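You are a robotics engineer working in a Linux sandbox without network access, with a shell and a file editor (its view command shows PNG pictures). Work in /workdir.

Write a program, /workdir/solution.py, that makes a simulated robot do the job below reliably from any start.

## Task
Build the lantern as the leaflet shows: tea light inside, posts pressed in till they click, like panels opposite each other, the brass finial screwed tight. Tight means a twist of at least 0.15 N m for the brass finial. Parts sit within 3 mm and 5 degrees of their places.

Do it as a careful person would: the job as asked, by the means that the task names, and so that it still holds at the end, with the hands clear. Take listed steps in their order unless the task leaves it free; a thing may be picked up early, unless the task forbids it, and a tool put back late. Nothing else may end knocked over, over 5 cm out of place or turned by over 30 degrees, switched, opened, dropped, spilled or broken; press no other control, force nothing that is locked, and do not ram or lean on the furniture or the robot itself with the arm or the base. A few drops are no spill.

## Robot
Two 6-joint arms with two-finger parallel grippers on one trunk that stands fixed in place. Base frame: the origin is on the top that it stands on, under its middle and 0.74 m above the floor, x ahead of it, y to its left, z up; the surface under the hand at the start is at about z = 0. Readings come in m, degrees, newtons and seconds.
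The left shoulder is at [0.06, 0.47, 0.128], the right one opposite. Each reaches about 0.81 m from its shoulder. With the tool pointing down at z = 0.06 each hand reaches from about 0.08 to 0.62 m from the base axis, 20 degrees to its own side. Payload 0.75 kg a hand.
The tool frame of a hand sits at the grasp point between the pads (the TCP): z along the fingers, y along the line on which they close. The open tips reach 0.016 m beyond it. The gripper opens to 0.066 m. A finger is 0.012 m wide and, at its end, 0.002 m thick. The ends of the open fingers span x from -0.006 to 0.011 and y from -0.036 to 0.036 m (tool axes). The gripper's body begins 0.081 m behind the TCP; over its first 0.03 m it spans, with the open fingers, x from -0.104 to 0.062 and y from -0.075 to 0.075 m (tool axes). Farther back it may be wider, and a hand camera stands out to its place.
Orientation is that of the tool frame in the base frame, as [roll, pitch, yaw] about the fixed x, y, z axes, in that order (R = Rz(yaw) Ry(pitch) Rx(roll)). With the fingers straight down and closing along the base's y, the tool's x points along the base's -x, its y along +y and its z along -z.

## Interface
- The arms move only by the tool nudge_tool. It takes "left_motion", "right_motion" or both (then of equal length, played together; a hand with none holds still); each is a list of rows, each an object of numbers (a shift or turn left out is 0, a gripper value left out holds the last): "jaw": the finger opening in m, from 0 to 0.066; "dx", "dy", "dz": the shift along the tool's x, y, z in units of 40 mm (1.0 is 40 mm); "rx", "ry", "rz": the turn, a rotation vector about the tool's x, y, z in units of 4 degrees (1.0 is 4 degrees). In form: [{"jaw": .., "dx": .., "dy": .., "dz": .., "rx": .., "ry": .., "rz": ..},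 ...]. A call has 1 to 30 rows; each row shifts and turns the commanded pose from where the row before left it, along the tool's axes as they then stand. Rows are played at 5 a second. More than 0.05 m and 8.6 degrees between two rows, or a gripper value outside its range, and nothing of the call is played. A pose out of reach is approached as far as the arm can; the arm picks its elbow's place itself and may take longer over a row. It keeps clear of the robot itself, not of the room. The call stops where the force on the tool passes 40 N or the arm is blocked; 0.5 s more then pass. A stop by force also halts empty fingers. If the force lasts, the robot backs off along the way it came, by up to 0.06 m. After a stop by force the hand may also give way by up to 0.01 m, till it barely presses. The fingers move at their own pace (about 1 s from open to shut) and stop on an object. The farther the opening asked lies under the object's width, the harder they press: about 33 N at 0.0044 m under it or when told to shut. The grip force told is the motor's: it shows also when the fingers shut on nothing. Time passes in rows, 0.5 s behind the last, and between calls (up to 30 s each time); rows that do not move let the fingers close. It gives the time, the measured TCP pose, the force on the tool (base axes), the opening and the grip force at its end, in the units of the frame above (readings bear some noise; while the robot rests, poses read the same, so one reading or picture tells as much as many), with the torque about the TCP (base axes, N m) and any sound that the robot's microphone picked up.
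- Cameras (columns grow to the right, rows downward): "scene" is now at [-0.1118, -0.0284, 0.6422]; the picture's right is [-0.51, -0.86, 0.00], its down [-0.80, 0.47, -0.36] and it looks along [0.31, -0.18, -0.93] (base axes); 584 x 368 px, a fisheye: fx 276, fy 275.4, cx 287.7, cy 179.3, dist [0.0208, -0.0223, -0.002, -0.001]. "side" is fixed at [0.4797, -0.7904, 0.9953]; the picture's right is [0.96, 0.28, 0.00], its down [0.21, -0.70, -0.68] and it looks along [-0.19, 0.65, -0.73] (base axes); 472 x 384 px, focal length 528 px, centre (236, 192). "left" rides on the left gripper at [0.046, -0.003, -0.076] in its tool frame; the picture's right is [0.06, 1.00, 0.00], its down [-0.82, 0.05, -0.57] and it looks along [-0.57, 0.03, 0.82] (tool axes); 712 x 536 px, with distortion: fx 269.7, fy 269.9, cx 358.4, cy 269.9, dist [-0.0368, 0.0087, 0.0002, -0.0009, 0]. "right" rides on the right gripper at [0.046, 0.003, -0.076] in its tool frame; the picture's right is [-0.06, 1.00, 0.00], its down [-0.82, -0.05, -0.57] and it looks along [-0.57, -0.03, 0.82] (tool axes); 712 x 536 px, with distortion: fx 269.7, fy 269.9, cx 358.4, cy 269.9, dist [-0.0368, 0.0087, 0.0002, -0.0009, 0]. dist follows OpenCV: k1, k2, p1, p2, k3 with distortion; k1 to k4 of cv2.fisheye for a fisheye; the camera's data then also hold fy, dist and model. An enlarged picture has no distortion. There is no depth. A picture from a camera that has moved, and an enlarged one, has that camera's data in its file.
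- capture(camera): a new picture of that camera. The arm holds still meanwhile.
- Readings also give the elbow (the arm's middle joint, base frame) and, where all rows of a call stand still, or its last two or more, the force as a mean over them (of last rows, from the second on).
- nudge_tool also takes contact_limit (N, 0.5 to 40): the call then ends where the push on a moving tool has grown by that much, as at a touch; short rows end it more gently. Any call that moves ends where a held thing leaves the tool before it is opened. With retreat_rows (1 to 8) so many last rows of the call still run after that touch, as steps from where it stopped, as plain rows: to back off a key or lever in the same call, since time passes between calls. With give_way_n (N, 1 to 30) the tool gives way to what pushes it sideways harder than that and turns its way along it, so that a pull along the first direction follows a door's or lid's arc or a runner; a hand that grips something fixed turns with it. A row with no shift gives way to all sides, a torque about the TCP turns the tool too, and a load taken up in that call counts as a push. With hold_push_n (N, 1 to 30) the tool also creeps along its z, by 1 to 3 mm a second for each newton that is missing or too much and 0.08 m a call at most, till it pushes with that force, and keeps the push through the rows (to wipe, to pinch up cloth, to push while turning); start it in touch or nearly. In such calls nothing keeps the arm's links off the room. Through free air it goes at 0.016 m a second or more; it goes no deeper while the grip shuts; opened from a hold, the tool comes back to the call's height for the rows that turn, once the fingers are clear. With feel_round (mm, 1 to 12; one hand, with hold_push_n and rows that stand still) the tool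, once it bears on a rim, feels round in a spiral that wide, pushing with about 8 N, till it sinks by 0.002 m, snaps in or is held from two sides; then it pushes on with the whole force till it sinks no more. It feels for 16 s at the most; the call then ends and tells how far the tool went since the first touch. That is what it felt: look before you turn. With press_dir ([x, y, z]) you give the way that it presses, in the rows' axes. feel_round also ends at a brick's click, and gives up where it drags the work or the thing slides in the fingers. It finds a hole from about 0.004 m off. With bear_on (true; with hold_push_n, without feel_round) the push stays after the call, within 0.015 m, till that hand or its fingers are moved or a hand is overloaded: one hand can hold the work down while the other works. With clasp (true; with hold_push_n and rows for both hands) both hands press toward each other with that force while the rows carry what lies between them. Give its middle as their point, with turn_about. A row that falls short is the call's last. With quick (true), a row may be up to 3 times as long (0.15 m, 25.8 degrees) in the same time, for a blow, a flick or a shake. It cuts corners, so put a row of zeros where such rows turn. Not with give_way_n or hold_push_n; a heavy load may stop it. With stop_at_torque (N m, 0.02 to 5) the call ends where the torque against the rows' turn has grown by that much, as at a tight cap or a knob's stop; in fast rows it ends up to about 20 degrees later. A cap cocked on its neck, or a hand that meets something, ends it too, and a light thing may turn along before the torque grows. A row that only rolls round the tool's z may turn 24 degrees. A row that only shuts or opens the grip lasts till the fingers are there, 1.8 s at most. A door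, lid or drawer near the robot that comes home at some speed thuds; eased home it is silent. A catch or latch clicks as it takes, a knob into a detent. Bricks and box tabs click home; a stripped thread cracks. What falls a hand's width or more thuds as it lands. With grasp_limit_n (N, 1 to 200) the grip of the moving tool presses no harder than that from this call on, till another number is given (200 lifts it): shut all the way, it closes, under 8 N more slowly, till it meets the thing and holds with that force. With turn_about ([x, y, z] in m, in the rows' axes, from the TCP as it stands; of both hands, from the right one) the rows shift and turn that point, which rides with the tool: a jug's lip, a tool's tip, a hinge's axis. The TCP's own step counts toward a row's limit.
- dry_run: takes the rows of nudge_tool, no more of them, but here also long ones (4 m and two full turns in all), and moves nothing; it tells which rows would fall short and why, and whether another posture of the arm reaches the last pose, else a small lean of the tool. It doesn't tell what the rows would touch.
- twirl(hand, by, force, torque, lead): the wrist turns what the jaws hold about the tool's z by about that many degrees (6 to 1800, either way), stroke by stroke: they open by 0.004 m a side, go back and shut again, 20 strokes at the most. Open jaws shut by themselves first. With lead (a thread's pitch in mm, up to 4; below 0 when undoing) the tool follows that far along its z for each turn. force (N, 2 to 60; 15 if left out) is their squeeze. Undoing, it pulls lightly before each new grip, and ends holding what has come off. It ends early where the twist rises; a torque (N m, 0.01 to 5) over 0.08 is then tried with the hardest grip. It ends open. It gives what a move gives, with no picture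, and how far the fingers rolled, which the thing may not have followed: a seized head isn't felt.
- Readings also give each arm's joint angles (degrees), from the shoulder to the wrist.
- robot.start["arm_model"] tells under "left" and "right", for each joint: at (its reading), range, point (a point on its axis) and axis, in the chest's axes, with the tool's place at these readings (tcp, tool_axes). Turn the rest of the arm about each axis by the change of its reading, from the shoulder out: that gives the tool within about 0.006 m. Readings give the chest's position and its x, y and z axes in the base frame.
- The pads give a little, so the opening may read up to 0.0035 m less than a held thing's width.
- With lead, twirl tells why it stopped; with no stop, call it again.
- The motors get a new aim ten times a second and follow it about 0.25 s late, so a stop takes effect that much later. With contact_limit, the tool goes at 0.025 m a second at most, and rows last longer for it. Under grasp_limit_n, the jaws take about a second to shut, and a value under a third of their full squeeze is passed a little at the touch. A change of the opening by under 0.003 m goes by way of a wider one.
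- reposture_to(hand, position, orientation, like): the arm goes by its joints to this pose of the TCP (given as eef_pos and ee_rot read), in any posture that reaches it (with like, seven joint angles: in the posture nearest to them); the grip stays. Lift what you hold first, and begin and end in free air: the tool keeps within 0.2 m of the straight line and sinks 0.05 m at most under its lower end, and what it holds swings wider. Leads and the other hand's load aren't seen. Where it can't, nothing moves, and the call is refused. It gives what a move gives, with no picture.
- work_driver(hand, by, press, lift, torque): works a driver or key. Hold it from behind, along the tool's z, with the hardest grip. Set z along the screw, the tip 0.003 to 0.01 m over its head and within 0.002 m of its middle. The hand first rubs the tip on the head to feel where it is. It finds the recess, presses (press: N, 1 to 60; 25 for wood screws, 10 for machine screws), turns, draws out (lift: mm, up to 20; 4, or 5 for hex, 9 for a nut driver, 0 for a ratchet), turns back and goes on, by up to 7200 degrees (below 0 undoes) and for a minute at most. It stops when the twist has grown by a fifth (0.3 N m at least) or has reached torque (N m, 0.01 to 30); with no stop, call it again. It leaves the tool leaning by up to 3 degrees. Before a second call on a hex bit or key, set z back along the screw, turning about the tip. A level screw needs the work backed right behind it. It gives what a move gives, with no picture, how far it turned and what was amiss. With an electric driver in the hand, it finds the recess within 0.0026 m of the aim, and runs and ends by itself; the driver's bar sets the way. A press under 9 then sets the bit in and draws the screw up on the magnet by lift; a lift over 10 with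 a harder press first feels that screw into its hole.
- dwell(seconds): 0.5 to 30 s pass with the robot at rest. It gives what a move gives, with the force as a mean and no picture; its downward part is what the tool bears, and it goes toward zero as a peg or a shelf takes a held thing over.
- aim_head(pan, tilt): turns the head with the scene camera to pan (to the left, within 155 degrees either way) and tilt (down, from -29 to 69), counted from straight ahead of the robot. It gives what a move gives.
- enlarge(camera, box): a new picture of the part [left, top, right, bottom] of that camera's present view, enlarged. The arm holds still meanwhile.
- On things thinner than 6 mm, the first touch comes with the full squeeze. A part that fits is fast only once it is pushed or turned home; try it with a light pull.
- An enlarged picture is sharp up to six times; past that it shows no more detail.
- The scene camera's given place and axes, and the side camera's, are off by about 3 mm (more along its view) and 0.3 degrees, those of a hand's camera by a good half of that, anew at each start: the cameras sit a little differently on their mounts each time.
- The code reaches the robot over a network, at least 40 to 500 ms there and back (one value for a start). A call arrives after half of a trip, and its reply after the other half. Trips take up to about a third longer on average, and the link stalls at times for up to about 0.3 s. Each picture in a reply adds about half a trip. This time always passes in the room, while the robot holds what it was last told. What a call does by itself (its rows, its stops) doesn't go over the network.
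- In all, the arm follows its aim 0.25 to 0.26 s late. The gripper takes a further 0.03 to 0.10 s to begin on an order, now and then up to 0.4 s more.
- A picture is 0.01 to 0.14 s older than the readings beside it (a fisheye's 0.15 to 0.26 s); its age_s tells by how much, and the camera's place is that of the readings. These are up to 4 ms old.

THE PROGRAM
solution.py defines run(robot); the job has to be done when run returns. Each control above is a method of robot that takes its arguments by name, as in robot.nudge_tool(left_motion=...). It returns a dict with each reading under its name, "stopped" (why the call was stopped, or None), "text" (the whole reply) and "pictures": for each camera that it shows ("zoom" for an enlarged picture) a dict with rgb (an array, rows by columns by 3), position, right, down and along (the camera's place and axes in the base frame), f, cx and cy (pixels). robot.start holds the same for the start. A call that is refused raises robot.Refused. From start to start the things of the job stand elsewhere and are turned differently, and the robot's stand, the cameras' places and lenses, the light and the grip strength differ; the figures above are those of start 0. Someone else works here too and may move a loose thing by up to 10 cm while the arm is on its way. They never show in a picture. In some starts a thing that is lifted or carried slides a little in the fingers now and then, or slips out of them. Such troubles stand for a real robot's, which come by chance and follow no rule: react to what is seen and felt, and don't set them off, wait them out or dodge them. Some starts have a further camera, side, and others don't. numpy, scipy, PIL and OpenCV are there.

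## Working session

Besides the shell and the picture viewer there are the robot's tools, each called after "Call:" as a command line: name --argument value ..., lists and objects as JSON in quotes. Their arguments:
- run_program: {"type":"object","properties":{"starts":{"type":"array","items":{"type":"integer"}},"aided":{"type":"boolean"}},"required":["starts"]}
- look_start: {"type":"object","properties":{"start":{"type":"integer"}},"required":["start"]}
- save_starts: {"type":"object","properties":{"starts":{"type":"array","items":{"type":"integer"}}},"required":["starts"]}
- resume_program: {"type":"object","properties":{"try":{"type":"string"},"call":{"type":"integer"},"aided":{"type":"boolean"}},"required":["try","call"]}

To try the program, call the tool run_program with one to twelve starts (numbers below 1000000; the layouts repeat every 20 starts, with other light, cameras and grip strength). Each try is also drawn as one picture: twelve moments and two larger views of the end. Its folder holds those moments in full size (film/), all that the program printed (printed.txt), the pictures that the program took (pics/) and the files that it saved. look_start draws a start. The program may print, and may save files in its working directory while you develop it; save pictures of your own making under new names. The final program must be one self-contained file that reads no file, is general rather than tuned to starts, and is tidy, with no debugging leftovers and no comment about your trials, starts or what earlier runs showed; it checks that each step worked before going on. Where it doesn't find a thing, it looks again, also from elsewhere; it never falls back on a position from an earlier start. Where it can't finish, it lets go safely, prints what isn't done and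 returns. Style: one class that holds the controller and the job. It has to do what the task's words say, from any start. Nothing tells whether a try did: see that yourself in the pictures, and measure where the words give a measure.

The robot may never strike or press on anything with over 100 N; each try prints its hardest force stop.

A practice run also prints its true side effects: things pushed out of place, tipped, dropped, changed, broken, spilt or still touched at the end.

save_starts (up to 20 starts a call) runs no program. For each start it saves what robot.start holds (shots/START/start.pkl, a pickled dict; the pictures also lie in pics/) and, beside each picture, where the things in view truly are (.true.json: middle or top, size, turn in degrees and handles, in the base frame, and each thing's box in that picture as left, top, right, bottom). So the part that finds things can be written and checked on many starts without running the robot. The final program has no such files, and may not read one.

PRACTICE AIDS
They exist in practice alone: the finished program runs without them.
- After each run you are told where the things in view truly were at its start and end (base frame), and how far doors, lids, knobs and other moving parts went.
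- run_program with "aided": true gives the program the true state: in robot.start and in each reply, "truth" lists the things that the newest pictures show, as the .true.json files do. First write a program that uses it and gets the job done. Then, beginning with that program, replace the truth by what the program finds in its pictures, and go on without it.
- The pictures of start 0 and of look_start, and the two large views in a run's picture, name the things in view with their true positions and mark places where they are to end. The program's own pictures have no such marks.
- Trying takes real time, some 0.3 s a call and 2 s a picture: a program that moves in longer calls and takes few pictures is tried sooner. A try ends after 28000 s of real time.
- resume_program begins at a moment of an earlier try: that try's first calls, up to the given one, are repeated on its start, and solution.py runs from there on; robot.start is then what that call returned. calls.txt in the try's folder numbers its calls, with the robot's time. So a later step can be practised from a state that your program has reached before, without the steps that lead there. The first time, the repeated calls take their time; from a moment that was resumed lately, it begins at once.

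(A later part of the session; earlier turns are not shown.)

```bash
cd /workdir; cat src/c_arm.py
```

```text
# ---------------------------------------------------------------------------- the controller

JOINT_AXES = np.eye(3)[[2, 1, 1, 2, 1, 2]]
JOINT_RANGE = np.array([[-170, -88, 9, -110, 10, -168], [170, 78, 160, 110, 122, 168]]) * DEG
FRICTION = np.array([0.34, 0.39, 0.33, 0.12, 0.12, 0.26]) * DEG
STIFFNESS = np.array([70, 200, 220, 25, 75, 12])
LEVERS = np.array([0.55, 0.55, 0.4, 0.25, 0.25, 0.2])
WIDEST = 0.066
BACK = 0.045
AWAY = 0.02
HOVER = 0.01
STROKE = 150
TWIST = 0.38


def grasp(yaw, tilt, at=(0, 0, 0)):
    """The tool's pose with its pads at a point and its fingers leaning from straight down toward a bearing."""
    result = pose(turn=(0, 0, yaw)) @ pose(turn=(0, 180 - tilt, 0))
    result[:3, 3] = at - result[:3, :3] @ PAD
    return result


def reachable(joints):
    return ((joints > JOINT_RANGE[0]) & (joints < JOINT_RANGE[1])).all()


def in_place(frame, seat):
    miss = gap(seat, frame)
    return np.linalg.norm(miss[:3]) < 0.004 and np.linalg.norm(miss[3:5]) < 5 * DEG


def new_part(kind, frame=None):
    """A part of the kit: its pose if known, its pose in the tool's frame while held, and in the base's once fitted."""
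    return SimpleNamespace(kind=kind, shape=SHAPES[kind], pose=frame, hold=None, seat=None)


class Unfinished(Exception):
    """The job can't go on."""


class Mishap(Exception):
    """A step went wrong, and is worth another try."""


class Lantern:
    def __init__(self, robot):
        self.robot = robot
        self.readings = dict(robot.start)
        self.plain = dict(robot.start["pictures"])
        self.stand = np.eye(4)
        self.scene = None
        self.mat_colours = {}
        self.parts = {}
        self.steps = list(STEPS)
        self.clicks = 0
        self.plan_in_hand = None
        self.setbacks = Counter()
        self.arms = {hand: self.describe_arm(hand) for hand in HANDS}

    def ask(self, control, **arguments):
        reply = getattr(self.robot, control)(**arguments)
        self.readings.update(reply)
        heard = str(reply.get("heard", ""))
        self.clicks += heard.count("snap") - heard.count("pop")
        if "commanded pose is now the measured one" in reply["text"]:
            for hand in HANDS:
                if hand + "_motion" in arguments or hand == arguments.get("hand"):
                    self.arms[hand].aim, self.arms[hand].planned = self.read_pose(hand), None
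        return reply

    # ------------------------------------------------------------------------ the arms' model

    def describe_arm(self, hand):
        model = self.robot.start["arm_model"][hand]
        points = np.array([model["point"][joint] for joint in (1, 3, 5)] + [model["tcp"]])
        upper, fore, tool = np.linalg.norm(np.diff(points, axis=0), axis=1)
        errors = np.tile([0.8 * MM] * 3 + [0.1 * DEG] * 3, (8, 1))
        errors[0], errors[7] = [5 * MM] * 3 + [0.6 * DEG] * 3, [1.7 * MM] * 3 + [0.2 * DEG] * 3
        errors[6] *= 0.1
        errors[1:7, 3:] += JOINT_AXES * DEG
        read = self.read_pose(hand)
        return SimpleNamespace(shoulder=points[0] + self.readings["chest position"], lengths=(upper, fore, tool),
                               mount=inverse(read) @ lens_pose(self.plain[hand]), aim=read, planned=None,
                               sag=np.zeros(6), way=np.zeros(6),
                               error_sizes=errors.ravel(), errors=np.zeros((8, 6)), sightings=[], held=None)

    def read_pose(self, hand):
        turn = Rotation.from_euler("xyz", self.readings[hand + "_ee_rot"], degrees=True).as_rotvec(degrees=True)
        return pose(self.readings[hand + "_eef_pos"], turn)

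    def links(self, hand, joints):
        """The frames of the arm's foot, its six joints and the tool, as the motors reckon them."""
        upper, fore, tool = self.arms[hand].lengths
        frames = [pose(self.arms[hand].shoulder)]
        for angle, axis, length in zip(joints, JOINT_AXES, (0, 0, upper, fore, 0, 0)):
            frames.append(frames[-1] @ pose(UP * length, axis * angle / DEG))
        return frames + [frames[-1] @ pose(UP * tool)]

    def joints(self, hand, read):
        upper, fore, tool = self.arms[hand].lengths
        x, y, z = read[:3, 3] - tool * read[:3, 2] - self.arms[hand].shoulder
        waist = np.arctan2(y, x)
        elbow = np.arccos(np.clip((x * x + y * y + z * z - upper ** 2 - fore ** 2) / (2 * upper * fore), -1, 1))
        shoulder = np.arctan2(np.hypot(x, y), z) - np.arctan2(fore * np.sin(elbow), upper + fore * np.cos(elbow))
        wrist = (pose(turn=(0, -(shoulder + elbow) / DEG, 0)) @ pose(turn=(0, 0, -waist / DEG)) @ read)[:3, :3]
        return np.array([waist, shoulder, elbow, np.arctan2(wrist[1, 2], wrist[0, 2]),
                         np.arccos(np.clip(wrist[2, 2], -1, 1)), np.arctan2(wrist[2, 1], -wrist[2, 0])])

    def warp(self, hand, frames):
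        """What turns a read pose into the true one in the board's frame, at this posture."""
        result = self.stand
        for frame, error in zip(frames, self.arms[hand].errors):
            result = result @ frame @ moved(np.eye(4), error) @ inverse(frame)
        return result

    def tool_at(self, hand, joints):
        frames = self.links(hand, joints)
        return self.warp(hand, frames[:7]) @ frames[7]

    def posture(self, hand):
        return self.joints(hand, self.read_pose(hand))

    def tool(self, hand):
        return self.tool_at(hand, self.posture(hand))

    def posture_for(self, hand, tool, rounds=3):
        """The joint readings at which the tool truly has this pose."""
        joints = self.joints(hand, inverse(self.stand) @ tool)
        for _ in range(rounds):
            joints = self.joints(hand, inverse(self.warp(hand, self.links(hand, joints)[:7])) @ tool)
        return joints

    def lens_frames(self, hand, read_lens):
        return self.links(hand, self.joints(hand, read_lens @ inverse(self.arms[hand].mount)))[:7] + [read_lens]

    def calibrate(self, hand, read_lens, true_lens, covariance):
        """Adds a sighting of the grid and finds the small errors of the links that explain all sightings best."""
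        arm = self.arms[hand]
        noise = np.linalg.inv(np.linalg.cholesky(covariance + np.diag([0.35 * MM] * 3 + [0.07 * DEG] * 3) ** 2))
        frames = self.lens_frames(hand, read_lens)
        slopes = np.hstack([doubt([1 / MM] * 3, [1 / DEG] * 3, self.stand @ frame,
                                  self.stand[:3, :3] @ (frame - read_lens)[:3, 3]) for frame in frames])
        arm.sightings.append((frames, true_lens, noise, noise @ slopes * arm.error_sizes))
        slopes = np.vstack([sighting[3] for sighting in arm.sightings])
        for _ in range(2):
            misses = np.concatenate([noise @ gap(self.warp(hand, frames) @ frames[7], seen)
                                     for frames, seen, noise, _ in arm.sightings])
            step = np.linalg.solve(slopes.T @ slopes + np.eye(48), slopes.T @ misses - arm.errors.ravel() / arm.error_sizes)
            arm.errors = arm.errors + (step * arm.error_sizes).reshape(8, 6)

    # ------------------------------------------------------------------------ moving

    def rows(self, hand, aims):
        rows, arm = [], self.arms[hand]
        for aim in aims:
            step = gap(arm.aim, aim)
            count = int(max(np.linalg.norm(step[:3]) / 0.045, np.linalg.norm(step[3:]) / (8 * DEG))) + 1
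            for _ in range(count):
                local = (step.reshape(2, 3) / count) @ arm.aim[:3, :3] / [[0.04], [4 * DEG]]
                rows.append(dict(zip(("dx", "dy", "dz", "rx", "ry", "rz"), local.ravel().tolist())))
                arm.aim = moved(arm.aim, step / count)
        return rows

    def play(self, hand, aims, jaw=None):
        rows = self.rows(hand, aims)
        if jaw is not None:
            rows[0]["jaw"] = float(jaw)
        for first in range(0, len(rows), 30):
            stopped = self.ask("nudge_tool", **{hand + "_motion": rows[first:first + 30]})["stopped"]
            if stopped:
                self.arms[hand].aim, self.arms[hand].planned = self.read_pose(hand), None
                raise Mishap(f"the {hand} arm was stopped: {stopped}")

    def follow(self, hand, path, jaw=None, gain=0.7, push=0):
        """Moves through postures, aiming beyond each by what friction, weight and a push hold the joints back.

        The gain tells how much of the miss at the end is put down to weight; it is nought where things may touch.
        """
        arm, aims = self.arms[hand], []
        starts = [self.posture(hand) if arm.planned is None else arm.planned, *path]
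        for before, joints, extra in zip(starts, path, np.broadcast_to(push, (len(path), 6))):
            arm.way = np.clip(arm.way + (joints - before) / (0.06 * DEG), -1, 1)
            aims.append(self.links(hand, joints + arm.sag + FRICTION * arm.way + extra)[7])
        arm.planned = path[-1]
        self.play(hand, aims, jaw)
        arm.sag = np.clip(arm.sag + gain * np.clip(path[-1] - self.posture(hand), -DEG, DEG), -2.5 * DEG, 2.5 * DEG)

    def line(self, hand, start, goal, pace):
        """Postures along a straight line of the tool, so far apart, ending gently."""
        step = gap(start, goal)
        count = int(max(np.linalg.norm(step[:3]), 0.2 * np.linalg.norm(step[3:])) / pace) + 1
        shares = [*np.arange(1, count) / count, *([1 - 0.3 / count] if count > 1 else []), 1]
        return [self.posture_for(hand, moved(start, step * share)) for share in shares]

    def glide(self, hand, goal, pace=0.012, **options):
        self.follow(hand, self.line(hand, self.tool(hand), goal, pace), **options)

    def approach(self, hand, goal, back, point=PAD, short=0.0, slack=1.2 * MM, tries=4):
        """Comes to a pose, or a share short of it, from some way back and with every joint sliding.

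        That can be repeated closely, so it is done again until a point of the tool arrives where it should.
        """
        end = self.posture_for(hand, goal)
        run = end - self.posture_for(hand, pose(back) @ goal)
        run = np.copysign(np.maximum(abs(run), 0.25 * DEG), run)
        path = [end - run * (short + share * (1 - short)) for share in (1, 1, 0.65, 0.35, 0.15, 0)]
        for _ in range(tries):
            self.follow(hand, path, gain=0.55)
            miss = carry(self.tool(hand), point) - carry(self.tool_at(hand, path[-1]), point)
            self.note('near', np.round(miss * 1000, 1), gmm(self.tool_at(hand, path[-1]), self.tool(hand))[3:])
            if np.linalg.norm(miss * [1, 1, 0.7]) < slack:
                return True
        return False

    def bear_down(self, hand, forces=(0,), drive=0, point=PAD):
        """Aims where the arm is, but for these forces in turn, straight down at a point of the tool.

        Only the shoulder is helped over its friction (drive: 1 down, -1 up), so that nothing pushes sideways.
        """
        arm, joints = self.arms[hand], self.posture(hand)
        frames = self.links(hand, joints)
        levers = [np.cross(frame[:3, :3] @ axis, carry(frames[7], point) - frame[:3, 3])[2]
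                  for frame, axis in zip(frames[1:], JOINT_AXES)]
        arm.planned, arm.way = joints, np.eye(6)[1] * drive
        self.follow(hand, [joints] * len(forces), gain=0, push=-np.outer(forces, levers) / STIFFNESS)

    def roll(self, hand, angle, pace, **options):
        """Turns the last joint alone, by so much a row, and tells whether something stopped it."""
        arm, count = self.arms[hand], int(np.ceil(abs(angle) / pace))
        stopped = self.ask("nudge_tool", **{hand + "_motion": [{"rz": angle / count / 4}] * count}, **options)["stopped"]
        if stopped:
            arm.aim, arm.planned = self.read_pose(hand), self.posture(hand)
        else:
            arm.aim, arm.planned = arm.aim @ pose(turn=(0, 0, angle)), arm.planned + np.eye(6)[5] * angle * DEG
        return bool(stopped)

    def set_jaw(self, hand, opening, **options):
        return self.ask("nudge_tool", **{hand + "_motion": [{"jaw": float(opening)}]}, **options)

    # ------------------------------------------------------------------------ keeping clear

    def fixtures(self):
        pedestals = [solid for arm in self.arms.values() for solid in placed(PEDESTAL, self.stand @ pose(arm.shoulder * [1, 1, 0]))]
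        return placed([TABLE, BOARD, HOLDER, RACK] + SURROUNDINGS, np.eye(4)) + placed(MAST, self.stand) + pedestals

    def part_solids(self, without=()):
        return [solid for name, part in self.parts.items() if name not in without and part.pose is not None
                for solid in placed(part.shape.solids, part.pose)]

    def arm_solids(self, hand, lens=True):
        opening, joints = self.readings[hand + "_width"], self.posture(hand)
        frames = self.links(hand, joints)
        gripper = finger(opening, 1) + finger(opening, -1) + PALM + [LENS] * lens
        return (placed(gripper, self.tool_at(hand, joints))
                + placed([prism(-35, 335, 84)], self.stand @ frames[2]) + placed([prism(-35, 335, 84)], self.stand @ frames[3]))

    def obstacles(self, hand, without=()):
        other = HANDS[hand == "left"]
        return self.fixtures() + self.part_solids((*without, self.arms[hand].held)) + self.arm_solids(other)

    def hand_skin(self, opening, load=None):
        """Points on the gripper, and on what it holds, with the room that each needs."""
        blade = FINGER_SKIN + [0, opening / 2, 0]
        points = np.r_[blade, blade * [1, -1, 1], PALM_SKIN]
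        room = np.interp(points[:, 2], (-0.08, 0.0), (0.005, 0.002))
        if load is not None:
            points, room = np.r_[points, load], np.r_[room, np.zeros(len(load))]
        return points, room

    def clearance(self, hand, joints, tool, skin, solids):
        """How far the gripper and the forearm stay from the solids."""
        frames = self.links(hand, joints)
        forearm = carry(self.stand, np.linspace(frames[3][:3, 3], frames[5][:3, 3], 9))
        points, room = np.r_[carry(tool, skin[0]), forearm], np.r_[skin[1], np.full(9, 0.045)]
        near = [solid for solid, far in zip(solids, distances(points[::16], solids).min(0)) if far < 0.11]
        return min((distances(points, near).min(1) - room).min(), 0.05) if near else 0.05

    def load_skin(self, hand):
        part = self.parts.get(self.arms[hand].held)
        return carry(part.hold, part.shape.skin) if part else None

    def route(self, hand, goal, jaw, care):
        """Postures that lead to a pose by the joints, rising on the way as far as they must to keep clear.

        The room that is wanted grows with the distance from both ends, and with the care (0 to 1).
        """
        start, end = self.posture(hand), self.posture_for(hand, goal)
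        skin = self.hand_skin(max(jaw, self.readings[hand + "_width"]), self.load_skin(hand))
        solids = self.obstacles(hand)

        def room(joints):
            tool = self.tool_at(hand, joints)
            return self.clearance(hand, joints, tool, skin, solids), tool[:3, 3]

        def between(first, second, pace):
            count = int(np.linalg.norm((second - first) * LEVERS) / pace) + 1
            return list(np.linspace(first, second, count + 1)[1:])

        def free(first, second):
            path = between(first, second, 0.02)
            for joints in path[1::3] + path[0::3] + path[2::3]:
                clear, at = room(joints)
                if clear < min(0.005 + 0.015 * care, *[0.8 * near - 2 * MM + 0.1 * care * np.linalg.norm(at - there)
                                                       for near, there in ends]):
                    return False
            return True

        def lifts(joints):
            read = self.links(hand, joints)[7]
            inward = unit((self.arms[hand].shoulder - read[:3, 3]) * [1, 1, 0])
            lifted = [self.joints(hand, pose((UP + back * inward) * height) @ read)
                      for height in (0.02, 0.045, 0.075, 0.11, 0.16, 0.22) for back in (0, 0.6)]
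            lifted += [joints + np.array([0, -1, 0, 0, 1, 0]) * angle * DEG for angle in (6, 12, 20, 30)]
            return [joints] + [each for each in lifted if reachable(each) and free(joints, each)]

        ends = [room(start), room(end)]
        vias = (start, end)
        if not free(*vias):
            ups, downs = lifts(start), lifts(end)
            pairs = sorted([(up, down) for up in ups for down in downs],
                           key=lambda pair: np.linalg.norm((np.array(pair) - [start, end]) * LEVERS, axis=1).sum())
            vias = next((pair for pair in pairs if free(*pair)), None)
            if vias is None:
                return None
        path = [start] + between(start, vias[0], 0.02) + between(*vias, 0.04) + between(vias[1], end, 0.02)
        while len(path) > 1 and np.allclose(path[-1], end):
            path.pop()
        return path[1:] + [end + 0.3 * (path[-1] - end), end]

    def travel(self, hand, goal, jaw=None, direct=False):
        for care in (1, 0.4, 0.1):
            path = self.route(hand, goal, jaw or 0, care)
            if path:
                return self.follow(hand, path, jaw)
        if direct:
            raise Mishap(f"the {hand} arm finds no clear way")
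        self.travel(hand, raised(self.parking(hand), 0.06), direct=True)
        return self.travel(hand, goal, jaw, True)

    def parking(self, hand):
        side = 1 if hand == "left" else -1
        return self.stand @ grasp(-10 * side, 0, self.arms[hand].shoulder + [0.22, -0.02 * side, 0.14])

    def park(self, hand):
        if np.linalg.norm(gap(self.tool(hand), self.parking(hand))[:3]) > 0.03:
            self.travel(hand, self.parking(hand))

    def make_room(self, hand=None):
        for other in HANDS:
            if other != hand:
                self.park(other)
```

```bash
cd /workdir; cat src/d_look.py src/e_plan.py
```

```text
    # ------------------------------------------------------------------------ looking

    def look(self, camera, target, span):
        """An enlarged picture, so many pixels of the plain one wide, around a place."""
        plain = self.plain[camera]
        height, width = plain["rgb"].shape[:2]
        lens = self.scene if camera == "scene" else self.tool(camera) @ self.arms[camera].mount
        half = np.array([span, span if camera == "scene" else span * height / width]) / 2
        middle = np.clip(raw_pixels(plain, carry(inverse(lens), [target]))[0], half, np.array([width, height]) - half)
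        box = [int(round(edge)) for edge in np.r_[middle - half, middle + half]]
        picture = self.ask("enlarge", camera=camera, box=box)["pictures"]["zoom"]
        view = SimpleNamespace(rgb=picture["rgb"], f=picture["f"], centre=np.array([picture["cx"], picture["cy"]]) - 0.5,
                               lens=lens, located=False)
        if camera != "scene":
            read = lens_pose(picture)
            view.lens = self.warp(camera, self.lens_frames(camera, read)) @ read
            sure = len(self.arms[camera].sightings) >= 3
            found = locate(view, 0 if sure else 3)
            if found and (not sure or (abs(gap(view.lens, found.lens)) < [4 * MM] * 3 + [DEG] * 3).all()):
                self.calibrate(camera, read, found.lens, found.covariance)
                self.mat_colours.setdefault(camera, found.colour)
                view.lens, view.located = found.lens, True
        view.tones = edge_image(view)
        view.colours = colour_masks(view, self.mat_colours.get(camera, self.mat_colours.get("scene", 0)))
        view.robot = [solid for hand in HANDS for solid in self.arm_solids(hand, hand != camera)]
        return view

    def screen(self, name, views):
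        """Notes in each picture what may hide a part."""
        others = self.fixtures() + self.part_solids([name])
        for view in views:
            view.screens = others + view.robot
        return views

    def measure(self, name, guess, spread, views):
        """Fits a part to pictures, and judges by its edges and its colour whether it is really there."""
        form = self.parts[name].shape
        seen = fit(form, guess, spread, self.screen(name, views))
        seen.share = share_of(form.colour, carry(seen.pose, form.body), views) if form.colour else 1
        seen.there = seen.match > 0.24 and seen.share > 0.4 and seen.points > 30
        return seen

    def find_board(self):
        """Finds the green mat in the scene camera's view, and with its grid the camera's true pose."""
        for pan, tilt in ((0, 62), (12, 56), (-12, 66)):
            self.ask("aim_head", pan=pan, tilt=tilt)
            self.plain["scene"] = self.ask("capture", camera="scene")["pictures"]["scene"]
            self.scene = read = lens_pose(self.plain["scene"])
            view = self.look("scene", on_plane(read, UP)[0], 280)
            logs = np.log(cv2.GaussianBlur(view.rgb.astype(np.float32), (0, 0), 2) + 8)
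            green = (logs[..., 1] - logs[..., 0]) * (logs[..., 1] > np.log(60)) - (logs[..., 1] <= np.log(60))
            green = np.clip(green, *np.percentile(green, (35, 92))).astype(np.float32)
            cells = level_grid(0.5, 0.6, 0.004, MAT)
            pattern = bare_mat(cells[90:185, 65:235], UP * 99).astype(np.float32)
            trials = []
            for yaw in range(-15, 16, 3):
                frame = pose((0.3, 0, 0), (0, 0, yaw))
                flat = sample(green, pixels(view, carry(frame, cells)))
                _, score, _, (column, row) = cv2.minMaxLoc(cv2.matchTemplate(flat, pattern, cv2.TM_CCOEFF))
                trials.append((score, yaw, frame @ pose(((row - 90) * 0.004, (column - 65) * 0.004, 0))))
            view.lens = inverse(max(trials)[2]) @ read
            found = locate(view, 2)
            if found:
                self.scene, self.mat_colours["scene"] = found.lens, found.colour
                origin = on_plane(read, unit(inverse(self.scene)[:3, 3]), 0.0)[0]
                self.stand = inverse(pose(origin, (0, 0, yaw_of(read @ inverse(self.scene)))))
                if self.measure("base", pose(UP * MAT), doubt((2, 2, 0.1), (0.05, 0.05, 1)), [self.overview()]).there:
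                    return
        raise Unfinished("the board is not in sight")

    def overview(self):
        return self.look("scene", np.array([-0.02, 0, 0]), 280)

    def scene_views(self):
        return [self.look("scene", np.array([-0.02, y, 0]), 180) for y in (0.17, -0.17)]

    def peer(self, spot):
        """A picture of a spot from above, by the hand that gets there most easily."""
        solids, skin = self.fixtures() + self.part_solids(), self.hand_skin(WIDEST)
        options = [(self.strain(hand, tool, 0.01, 0.01, skin, solids, 3) + height * 12 + tilt / 50, hand, tool)
                   for hand in HANDS if self.arms[hand].held is None
                   for height in (0.17, 0.25) for tilt in (-15, 0) for yaw in range(-120, 121, 30)
                   for tool in [grasp(yaw, tilt, spot * [1, 1, 0] + carry(pose(turn=(0, 0, yaw)), (0.02, 0, height)))]]
        strain, hand, tool = min(options, key=lambda option: option[0])
        if strain == np.inf:
            return []
        self.make_room(hand)
        self.travel(hand, tool, WIDEST)
        return [self.look(hand, spot, 480)]

    def floors(self, name):
        """The level solids on which a part may have come to rest and be seen."""
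        flat = [other for other in ("base", "roof") if self.parts[name].shape.colour != "black"
                and other in self.parts and self.parts[other].pose is not None]
        return [BOARD, HOLDER, RACK] + [solid for other in flat
                                        for solid in placed(SHAPES[other].solids[:2], self.parts[other].pose)]

    def search(self, name, views):
        """The best fit of a part among the places where the pictures show its colour, or None."""
        form, floors, fits = self.parts[name].shape, self.floors(name), []
        for places in likely_places(form, self.screen(name, views), floors):
            close = sorted(views, key=lambda view: -shown(view, places[0][0] + form.body).sum() * view.f
                           / np.linalg.norm(view.lens[:3, 3] - places[0][0]))[:3]
            for spot, yaw, lean in places:
                guesses = [resting(form, spot, yaw, lean, 0, floors)]
                rim = carry(guesses[0], form.solids[0].corners)
                heights = floor_at(rim, floors)
                if not lean and np.ptp(heights) > 0:
                    down = np.round(unit((rim - rim.mean(0)).T @ (heights.mean() - heights) * [1, 1, 0]))
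                    bearing = np.arctan2(down[1], down[0]) / DEG
                    slope = np.ptp(heights) / np.ptp(rim @ down) / DEG
                    guesses += [resting(form, spot, bearing, slope * share, yaw - bearing, floors) for share in (1, 1.6)]
                tilt = 3 if lean or len(guesses) > 1 else 0.3
                fits += [self.measure(name, guess, doubt((3.5, 3.5, tilt / 2), (tilt, tilt, 8), about=guess[:3, :3] @ form.middle),
                                      close) for guess in guesses]
            best = max(fits, key=lambda seen: seen.there + seen.match * (1 + seen.share))
            if best.there:
                return self.measure(name, best.pose, doubt((1, 1, 0.5), (1, 1, 2)), views)
        return max(fits, key=lambda seen: seen.match * seen.share, default=None)

    def find(self, name, views=()):
        """Finds a part in these pictures, else in new ones of the scene camera, else from above all over the table."""
        part, views = self.parts[name], list(views)
        last, part.pose = np.zeros(3) if part.pose is None else part.pose[:3, 3], None
        spots = sorted(LOOKOUTS, key=lambda spot: np.linalg.norm(spot - last) * last.any())
        peered = []
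        for attempt in range(len(spots) + 4):
            seen = self.search(name, views) if views else None
            spot = carry(seen.pose, part.shape.middle) if seen else None
            fresh = seen and seen.share > 0.3 and all(np.linalg.norm(spot - old) > 0.03 for old in peered)
            if seen and seen.there and not (fresh and (seen.points < 200 or lean_of(seen.pose) > LYING)):
                part.pose = seen.pose
                return
            if fresh:
                peered.append(spot)
                views += self.peer(spot)
            elif attempt == 0:
                self.make_room()
                views += self.scene_views()
            elif spots:
                views += self.peer(spots.pop(0))
        raise Unfinished(f"the {name} is nowhere to be seen")

    def survey(self):
        """Finds the board, learns the arms' errors over its grid, and finds every part."""
        for hand in HANDS:
            self.follow(hand, list(np.linspace(self.posture(hand), self.joints(hand, self.parking(hand)), 12)[1:]), WIDEST)
        self.parts["base"] = new_part("base", pose(UP * MAT))
        self.parts["base"].seat = np.eye(4)
        self.find_board()
        self.parts.update({f"post {index + 1}": new_part("post", hole) for index, hole in enumerate(POST_HOLES)})
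        self.parts.update({f"panel {index + 1}": new_part("tree panel", slot) for index, slot in enumerate(PANEL_SLOTS)})
        views = self.scene_views()
        for hand, side in zip(HANDS, (1, -1)):
            for yaw, tilt, x, y, z in VANTAGES:
                if len(self.arms[hand].sightings) < 3:
                    self.travel(hand, grasp(yaw * side, tilt, np.array([x, y * side, z])))
                    view = self.look(hand, on_plane(self.tool(hand) @ self.arms[hand].mount, np.array([0, -0.25, 1]))[0], 480)
                    views += [view] * view.located
            self.park(hand)
            if len(self.arms[hand].sightings) < 3:
                raise Unfinished(f"the {hand} hand's camera doesn't make out the mat")
        for name, part in self.parts.items():
            seen = self.measure(name, part.pose, doubt((1, 1, 0.2), (0.5, 0.5, 1)), views)
            part.pose = seen.pose if seen.there else None
        for name in LOOSE:
            self.parts[name] = new_part(name)
        for name, part in self.parts.items():
            if part.pose is None:
                self.find(name, views)
        self.sort_panels(views)

    def sort_panels(self, views):
        """Tells the copper panels from the gold ones."""
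        def redness(name):
            face = carry(self.parts[name].pose, np.r_[PANEL.body, PANEL.points * [0.92, 0, 0.92] + UP * 0.004])
            return share_of("copper", face, self.screen(name, views)) - share_of("brass", face, views)
        names = sorted([name for name, part in self.parts.items() if part.shape is PANEL], key=redness)
        for name in names[:2]:
            self.parts[name].kind = "sunburst panel"

    def keep_track(self):
        """Looks whether the loose parts are still where they were, and finds those that aren't."""
        view = self.overview()
        for name in LOOSE:
            part = self.parts[name]
            if part.seat is None:
                seen = self.measure(name, part.pose, doubt((1, 1, 0.3), (0.3, 0.3, 1)), [view])
                if seen.share < 0.25 or (name == "roof" and seen.points > 100 and not seen.there):
                    self.find(name)

    # ------------------------------------------------------------------------ planning grips

    def opening_for(self, name):
        return min(self.parts[name].shape.width + 0.016, WIDEST)

    def grips(self, name, frame):
        """The tool's poses in the frame of a part that has this pose, in groups of like ones, the best group first."""
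        form = self.parts[name].shape
        if lean_of(frame) > LYING:
            height = form.grips[0][1] * MM
            waist = carry(frame, UP * np.clip(height, 0.010, 0.05))
            waist[2] = max(waist[2], floor_at(waist) + 0.0125)
            bearing = np.arctan2(frame[1, 2], frame[0, 2]) / DEG
            return [[inverse(frame) @ grasp(bearing + flip, tilt, waist)]
                    for flip, tilt in ((180, 52), (0, -42), (180, 40), (0, 0), (180, 0), (0, 25), (180, 25), (0, -25), (180, -25))]
        groups = []
        for tilt, height in form.grips:
            tips = 0.007 * np.cos(tilt * DEG) + max(0.007 * np.sin(tilt * DEG), -0.005 * np.sin(tilt * DEG))
            groups.append([grasp(yaw, tilt, UP * (height * MM + tips)) for yaw in np.arange(form.turns) * 360 / form.turns])
        return groups

    def strain(self, hand, tool, back, lift, skin, solids, limit=np.inf):
        """How awkward it is to have the tool here, to draw it back and to raise it; endless if over the limit."""
        joints = self.joints(hand, inverse(self.stand) @ tool)
        if not reachable(joints):
            return np.inf
        poses = [tool] + [tool @ pose(UP * -share * back) for share in (0.2, 0.55, 1)]
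        poses += [raised(tool, height) for height in np.linspace(0, lift, int(lift / 0.03) + 2)[1:]]
        error = inverse(self.warp(hand, self.links(hand, joints)[:7]))
        postures = np.array([self.joints(hand, error @ each) for each in poses])
        _, _, elbow, roll, pitch, twist = postures.T / DEG
        effort = ((max(0, 45 - elbow.min()) / 25) ** 2 + (abs(roll).max() / 70) ** 2
                  + (max(0, 35 - pitch.min()) / 15) ** 2 + (abs(twist).max() / 170) ** 4)
        if effort > limit or not reachable(postures):
            return np.inf
        room = []
        for joints, each in zip(postures, poses):
            room.append(self.clearance(hand, joints, each, skin, solids))
            if room[-1] < 0:
                return np.inf
        effort += 2 * max(0, 1 - min(room[1:]) / 0.008)
        return effort if effort < limit else np.inf

    def easiest(self, hand, name, tools, back, lift, solids, limit=np.inf):
        """The least strain of these poses of the tool at a part, and which of them has it."""
        skin, best = self.hand_skin(self.opening_for(name)), None
        for index, tool in enumerate(tools):
            strain = self.strain(hand, tool, back, lift, skin, solids, best[0] if best else limit)
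            best = best if strain == np.inf else (strain, index)
        return best

    def plan(self, name, start, goals, rise, solids, groups=None, limit=np.inf):
        """The hand and grip that suit both taking a part at one pose and setting it down at one of some others."""
        best, form = None, self.parts[name].shape
        for rank, grips in enumerate(groups or self.grips(name, start)):
            if distances(carry(grips[0], PALM_SKIN), form.solids).min() < 0.005:
                continue
            for hand in HANDS:
                option = (name, hand, rank)
                extra = 0.15 * rank + self.setbacks[option]
                spare = (best.strain if best else limit) - extra
                take = self.easiest(hand, name, [start @ grip for grip in grips], BACK, form.lift, solids, spare)
                put = take and self.easiest(hand, name, [goal @ grips[take[1]] for goal in goals], AWAY, rise, solids,
                                            spare - take[0])
                if put:
                    best = SimpleNamespace(name=name, hand=hand, grip=grips[take[1]], start=start, goal=goals[put[1]],
                                           strain=take[0] + put[0] + extra, option=option, detour=False, turned=None, tight=False)
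        return best

    def site(self, name):
        """The solids that will stand about when a part's turn comes, and the pose of its seat."""
        kinds = [kind for kind, _ in self.steps]
        turn, base = kinds.index(self.parts[name].kind), self.parts["base"].pose
        gone = [other for other, part in self.parts.items() if part.kind in kinds[:turn] and part.seat is None]
        built = [solid for kind, seat in self.steps[:turn] for solid in placed(SHAPES[kind].solids, base @ seat)]
        return self.fixtures() + self.part_solids([name, *gone]) + built, base @ self.steps[turn][1]

    def plan_fitting(self, name, start, limit=np.inf):
        """A plan that ends with the part in its seat."""
        part, (solids, seat) = self.parts[name], self.site(name)
        rise = part.shape.rims[0] + HOVER
        if lean_of(start) > LYING and part.kind != "post":
            return None
        if part.kind != "finial":
            return self.plan(name, start, turned(seat, part.shape.turns), rise, solids, limit=limit)
        # The wrist screws it on, so it is held along its axis; that leans a little if the arm is too short otherwise.
        for lean, most in ((0, 3), (1.5, 3), (3, 4), (4.5, limit)):
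            axes = [unit(np.cross(seat[:3, 3] - carry(self.stand, arm.shoulder), UP)) for arm in self.arms.values()]
            goals = [goal for axis in axes for goal in turned(moved(seat, np.r_[0, 0, 0, axis * lean * DEG]), 6)]
            plan = self.plan(name, start, goals, rise, solids, self.grips(name, start)[:1], most)
            if plan:
                return plan
        return None

    def free_spots(self, name, solids):
        """Level places with room around them that both arms reach, the best first."""
        spots = np.array([(x, y, 0) for x in np.arange(-0.2, 0.17, 0.02) for y in np.arange(-0.26, 0.27, 0.02)])
        spots[:, 2] = floor_at(spots)
        size = np.linalg.norm(self.parts[name].shape.corners - self.parts[name].shape.middle, axis=1).max()
        low, high = [distances(spots + UP * height, solids[2:]).min(1) for height in (0.008, 0.1)]
        reach = np.max([np.linalg.norm(spots - carry(self.stand, arm.shoulder), axis=1) for arm in self.arms.values()], 0)
        level = abs(distances(spots, [BOARD_SIDES])[:, 0]) > size + 0.004
        merit = np.minimum(low - size, 0.04) + np.minimum(high, 0.1) - 0.4 * np.maximum(reach, 0.55)
        merit[~level | (low < size + 0.012)] = -np.inf
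        chosen = []
        while len(chosen) < 6 and merit.max() > -np.inf:
            chosen.append(spots[merit.argmax()])
            merit[np.linalg.norm(spots - chosen[-1], axis=1) < 0.06] = -np.inf
        return chosen

    def plan_detour(self, name, start, solids, again=True):
        """A plan that sets the part down somewhere from where it is easier to go on: upright, if it lies."""
        part, lean = self.parts[name], lean_of(start)
        leans = [0] if lean < LYING else [lean] if part.kind == "post" else [max(0, lean - 94), *[lean] * again]
        spots = self.free_spots(name, solids + self.site(name)[0][2:])
        for lean, spot in [(lean, spot) for lean in leans for spot in spots]:
            goals = [resting(part.shape, spot, yaw, lean) for yaw in range(0, 360, 30)]
            for _ in range(1 if lean < LYING else 6):
                plan = self.plan(name, start, goals, HOVER, solids)
                if not plan:
                    break
                after = plan.goal if lean > LYING else resting(part.shape, spot, yaw_of(plan.goal), 0)
                if self.plan_fitting(name, after, 4) or (lean > LYING and again and self.plan_detour(name, after, solids, False)):
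                    return plan
                goals = [goal for goal in goals if abs(gap(goal, plan.goal)).max() > 0.6]
        return None
```

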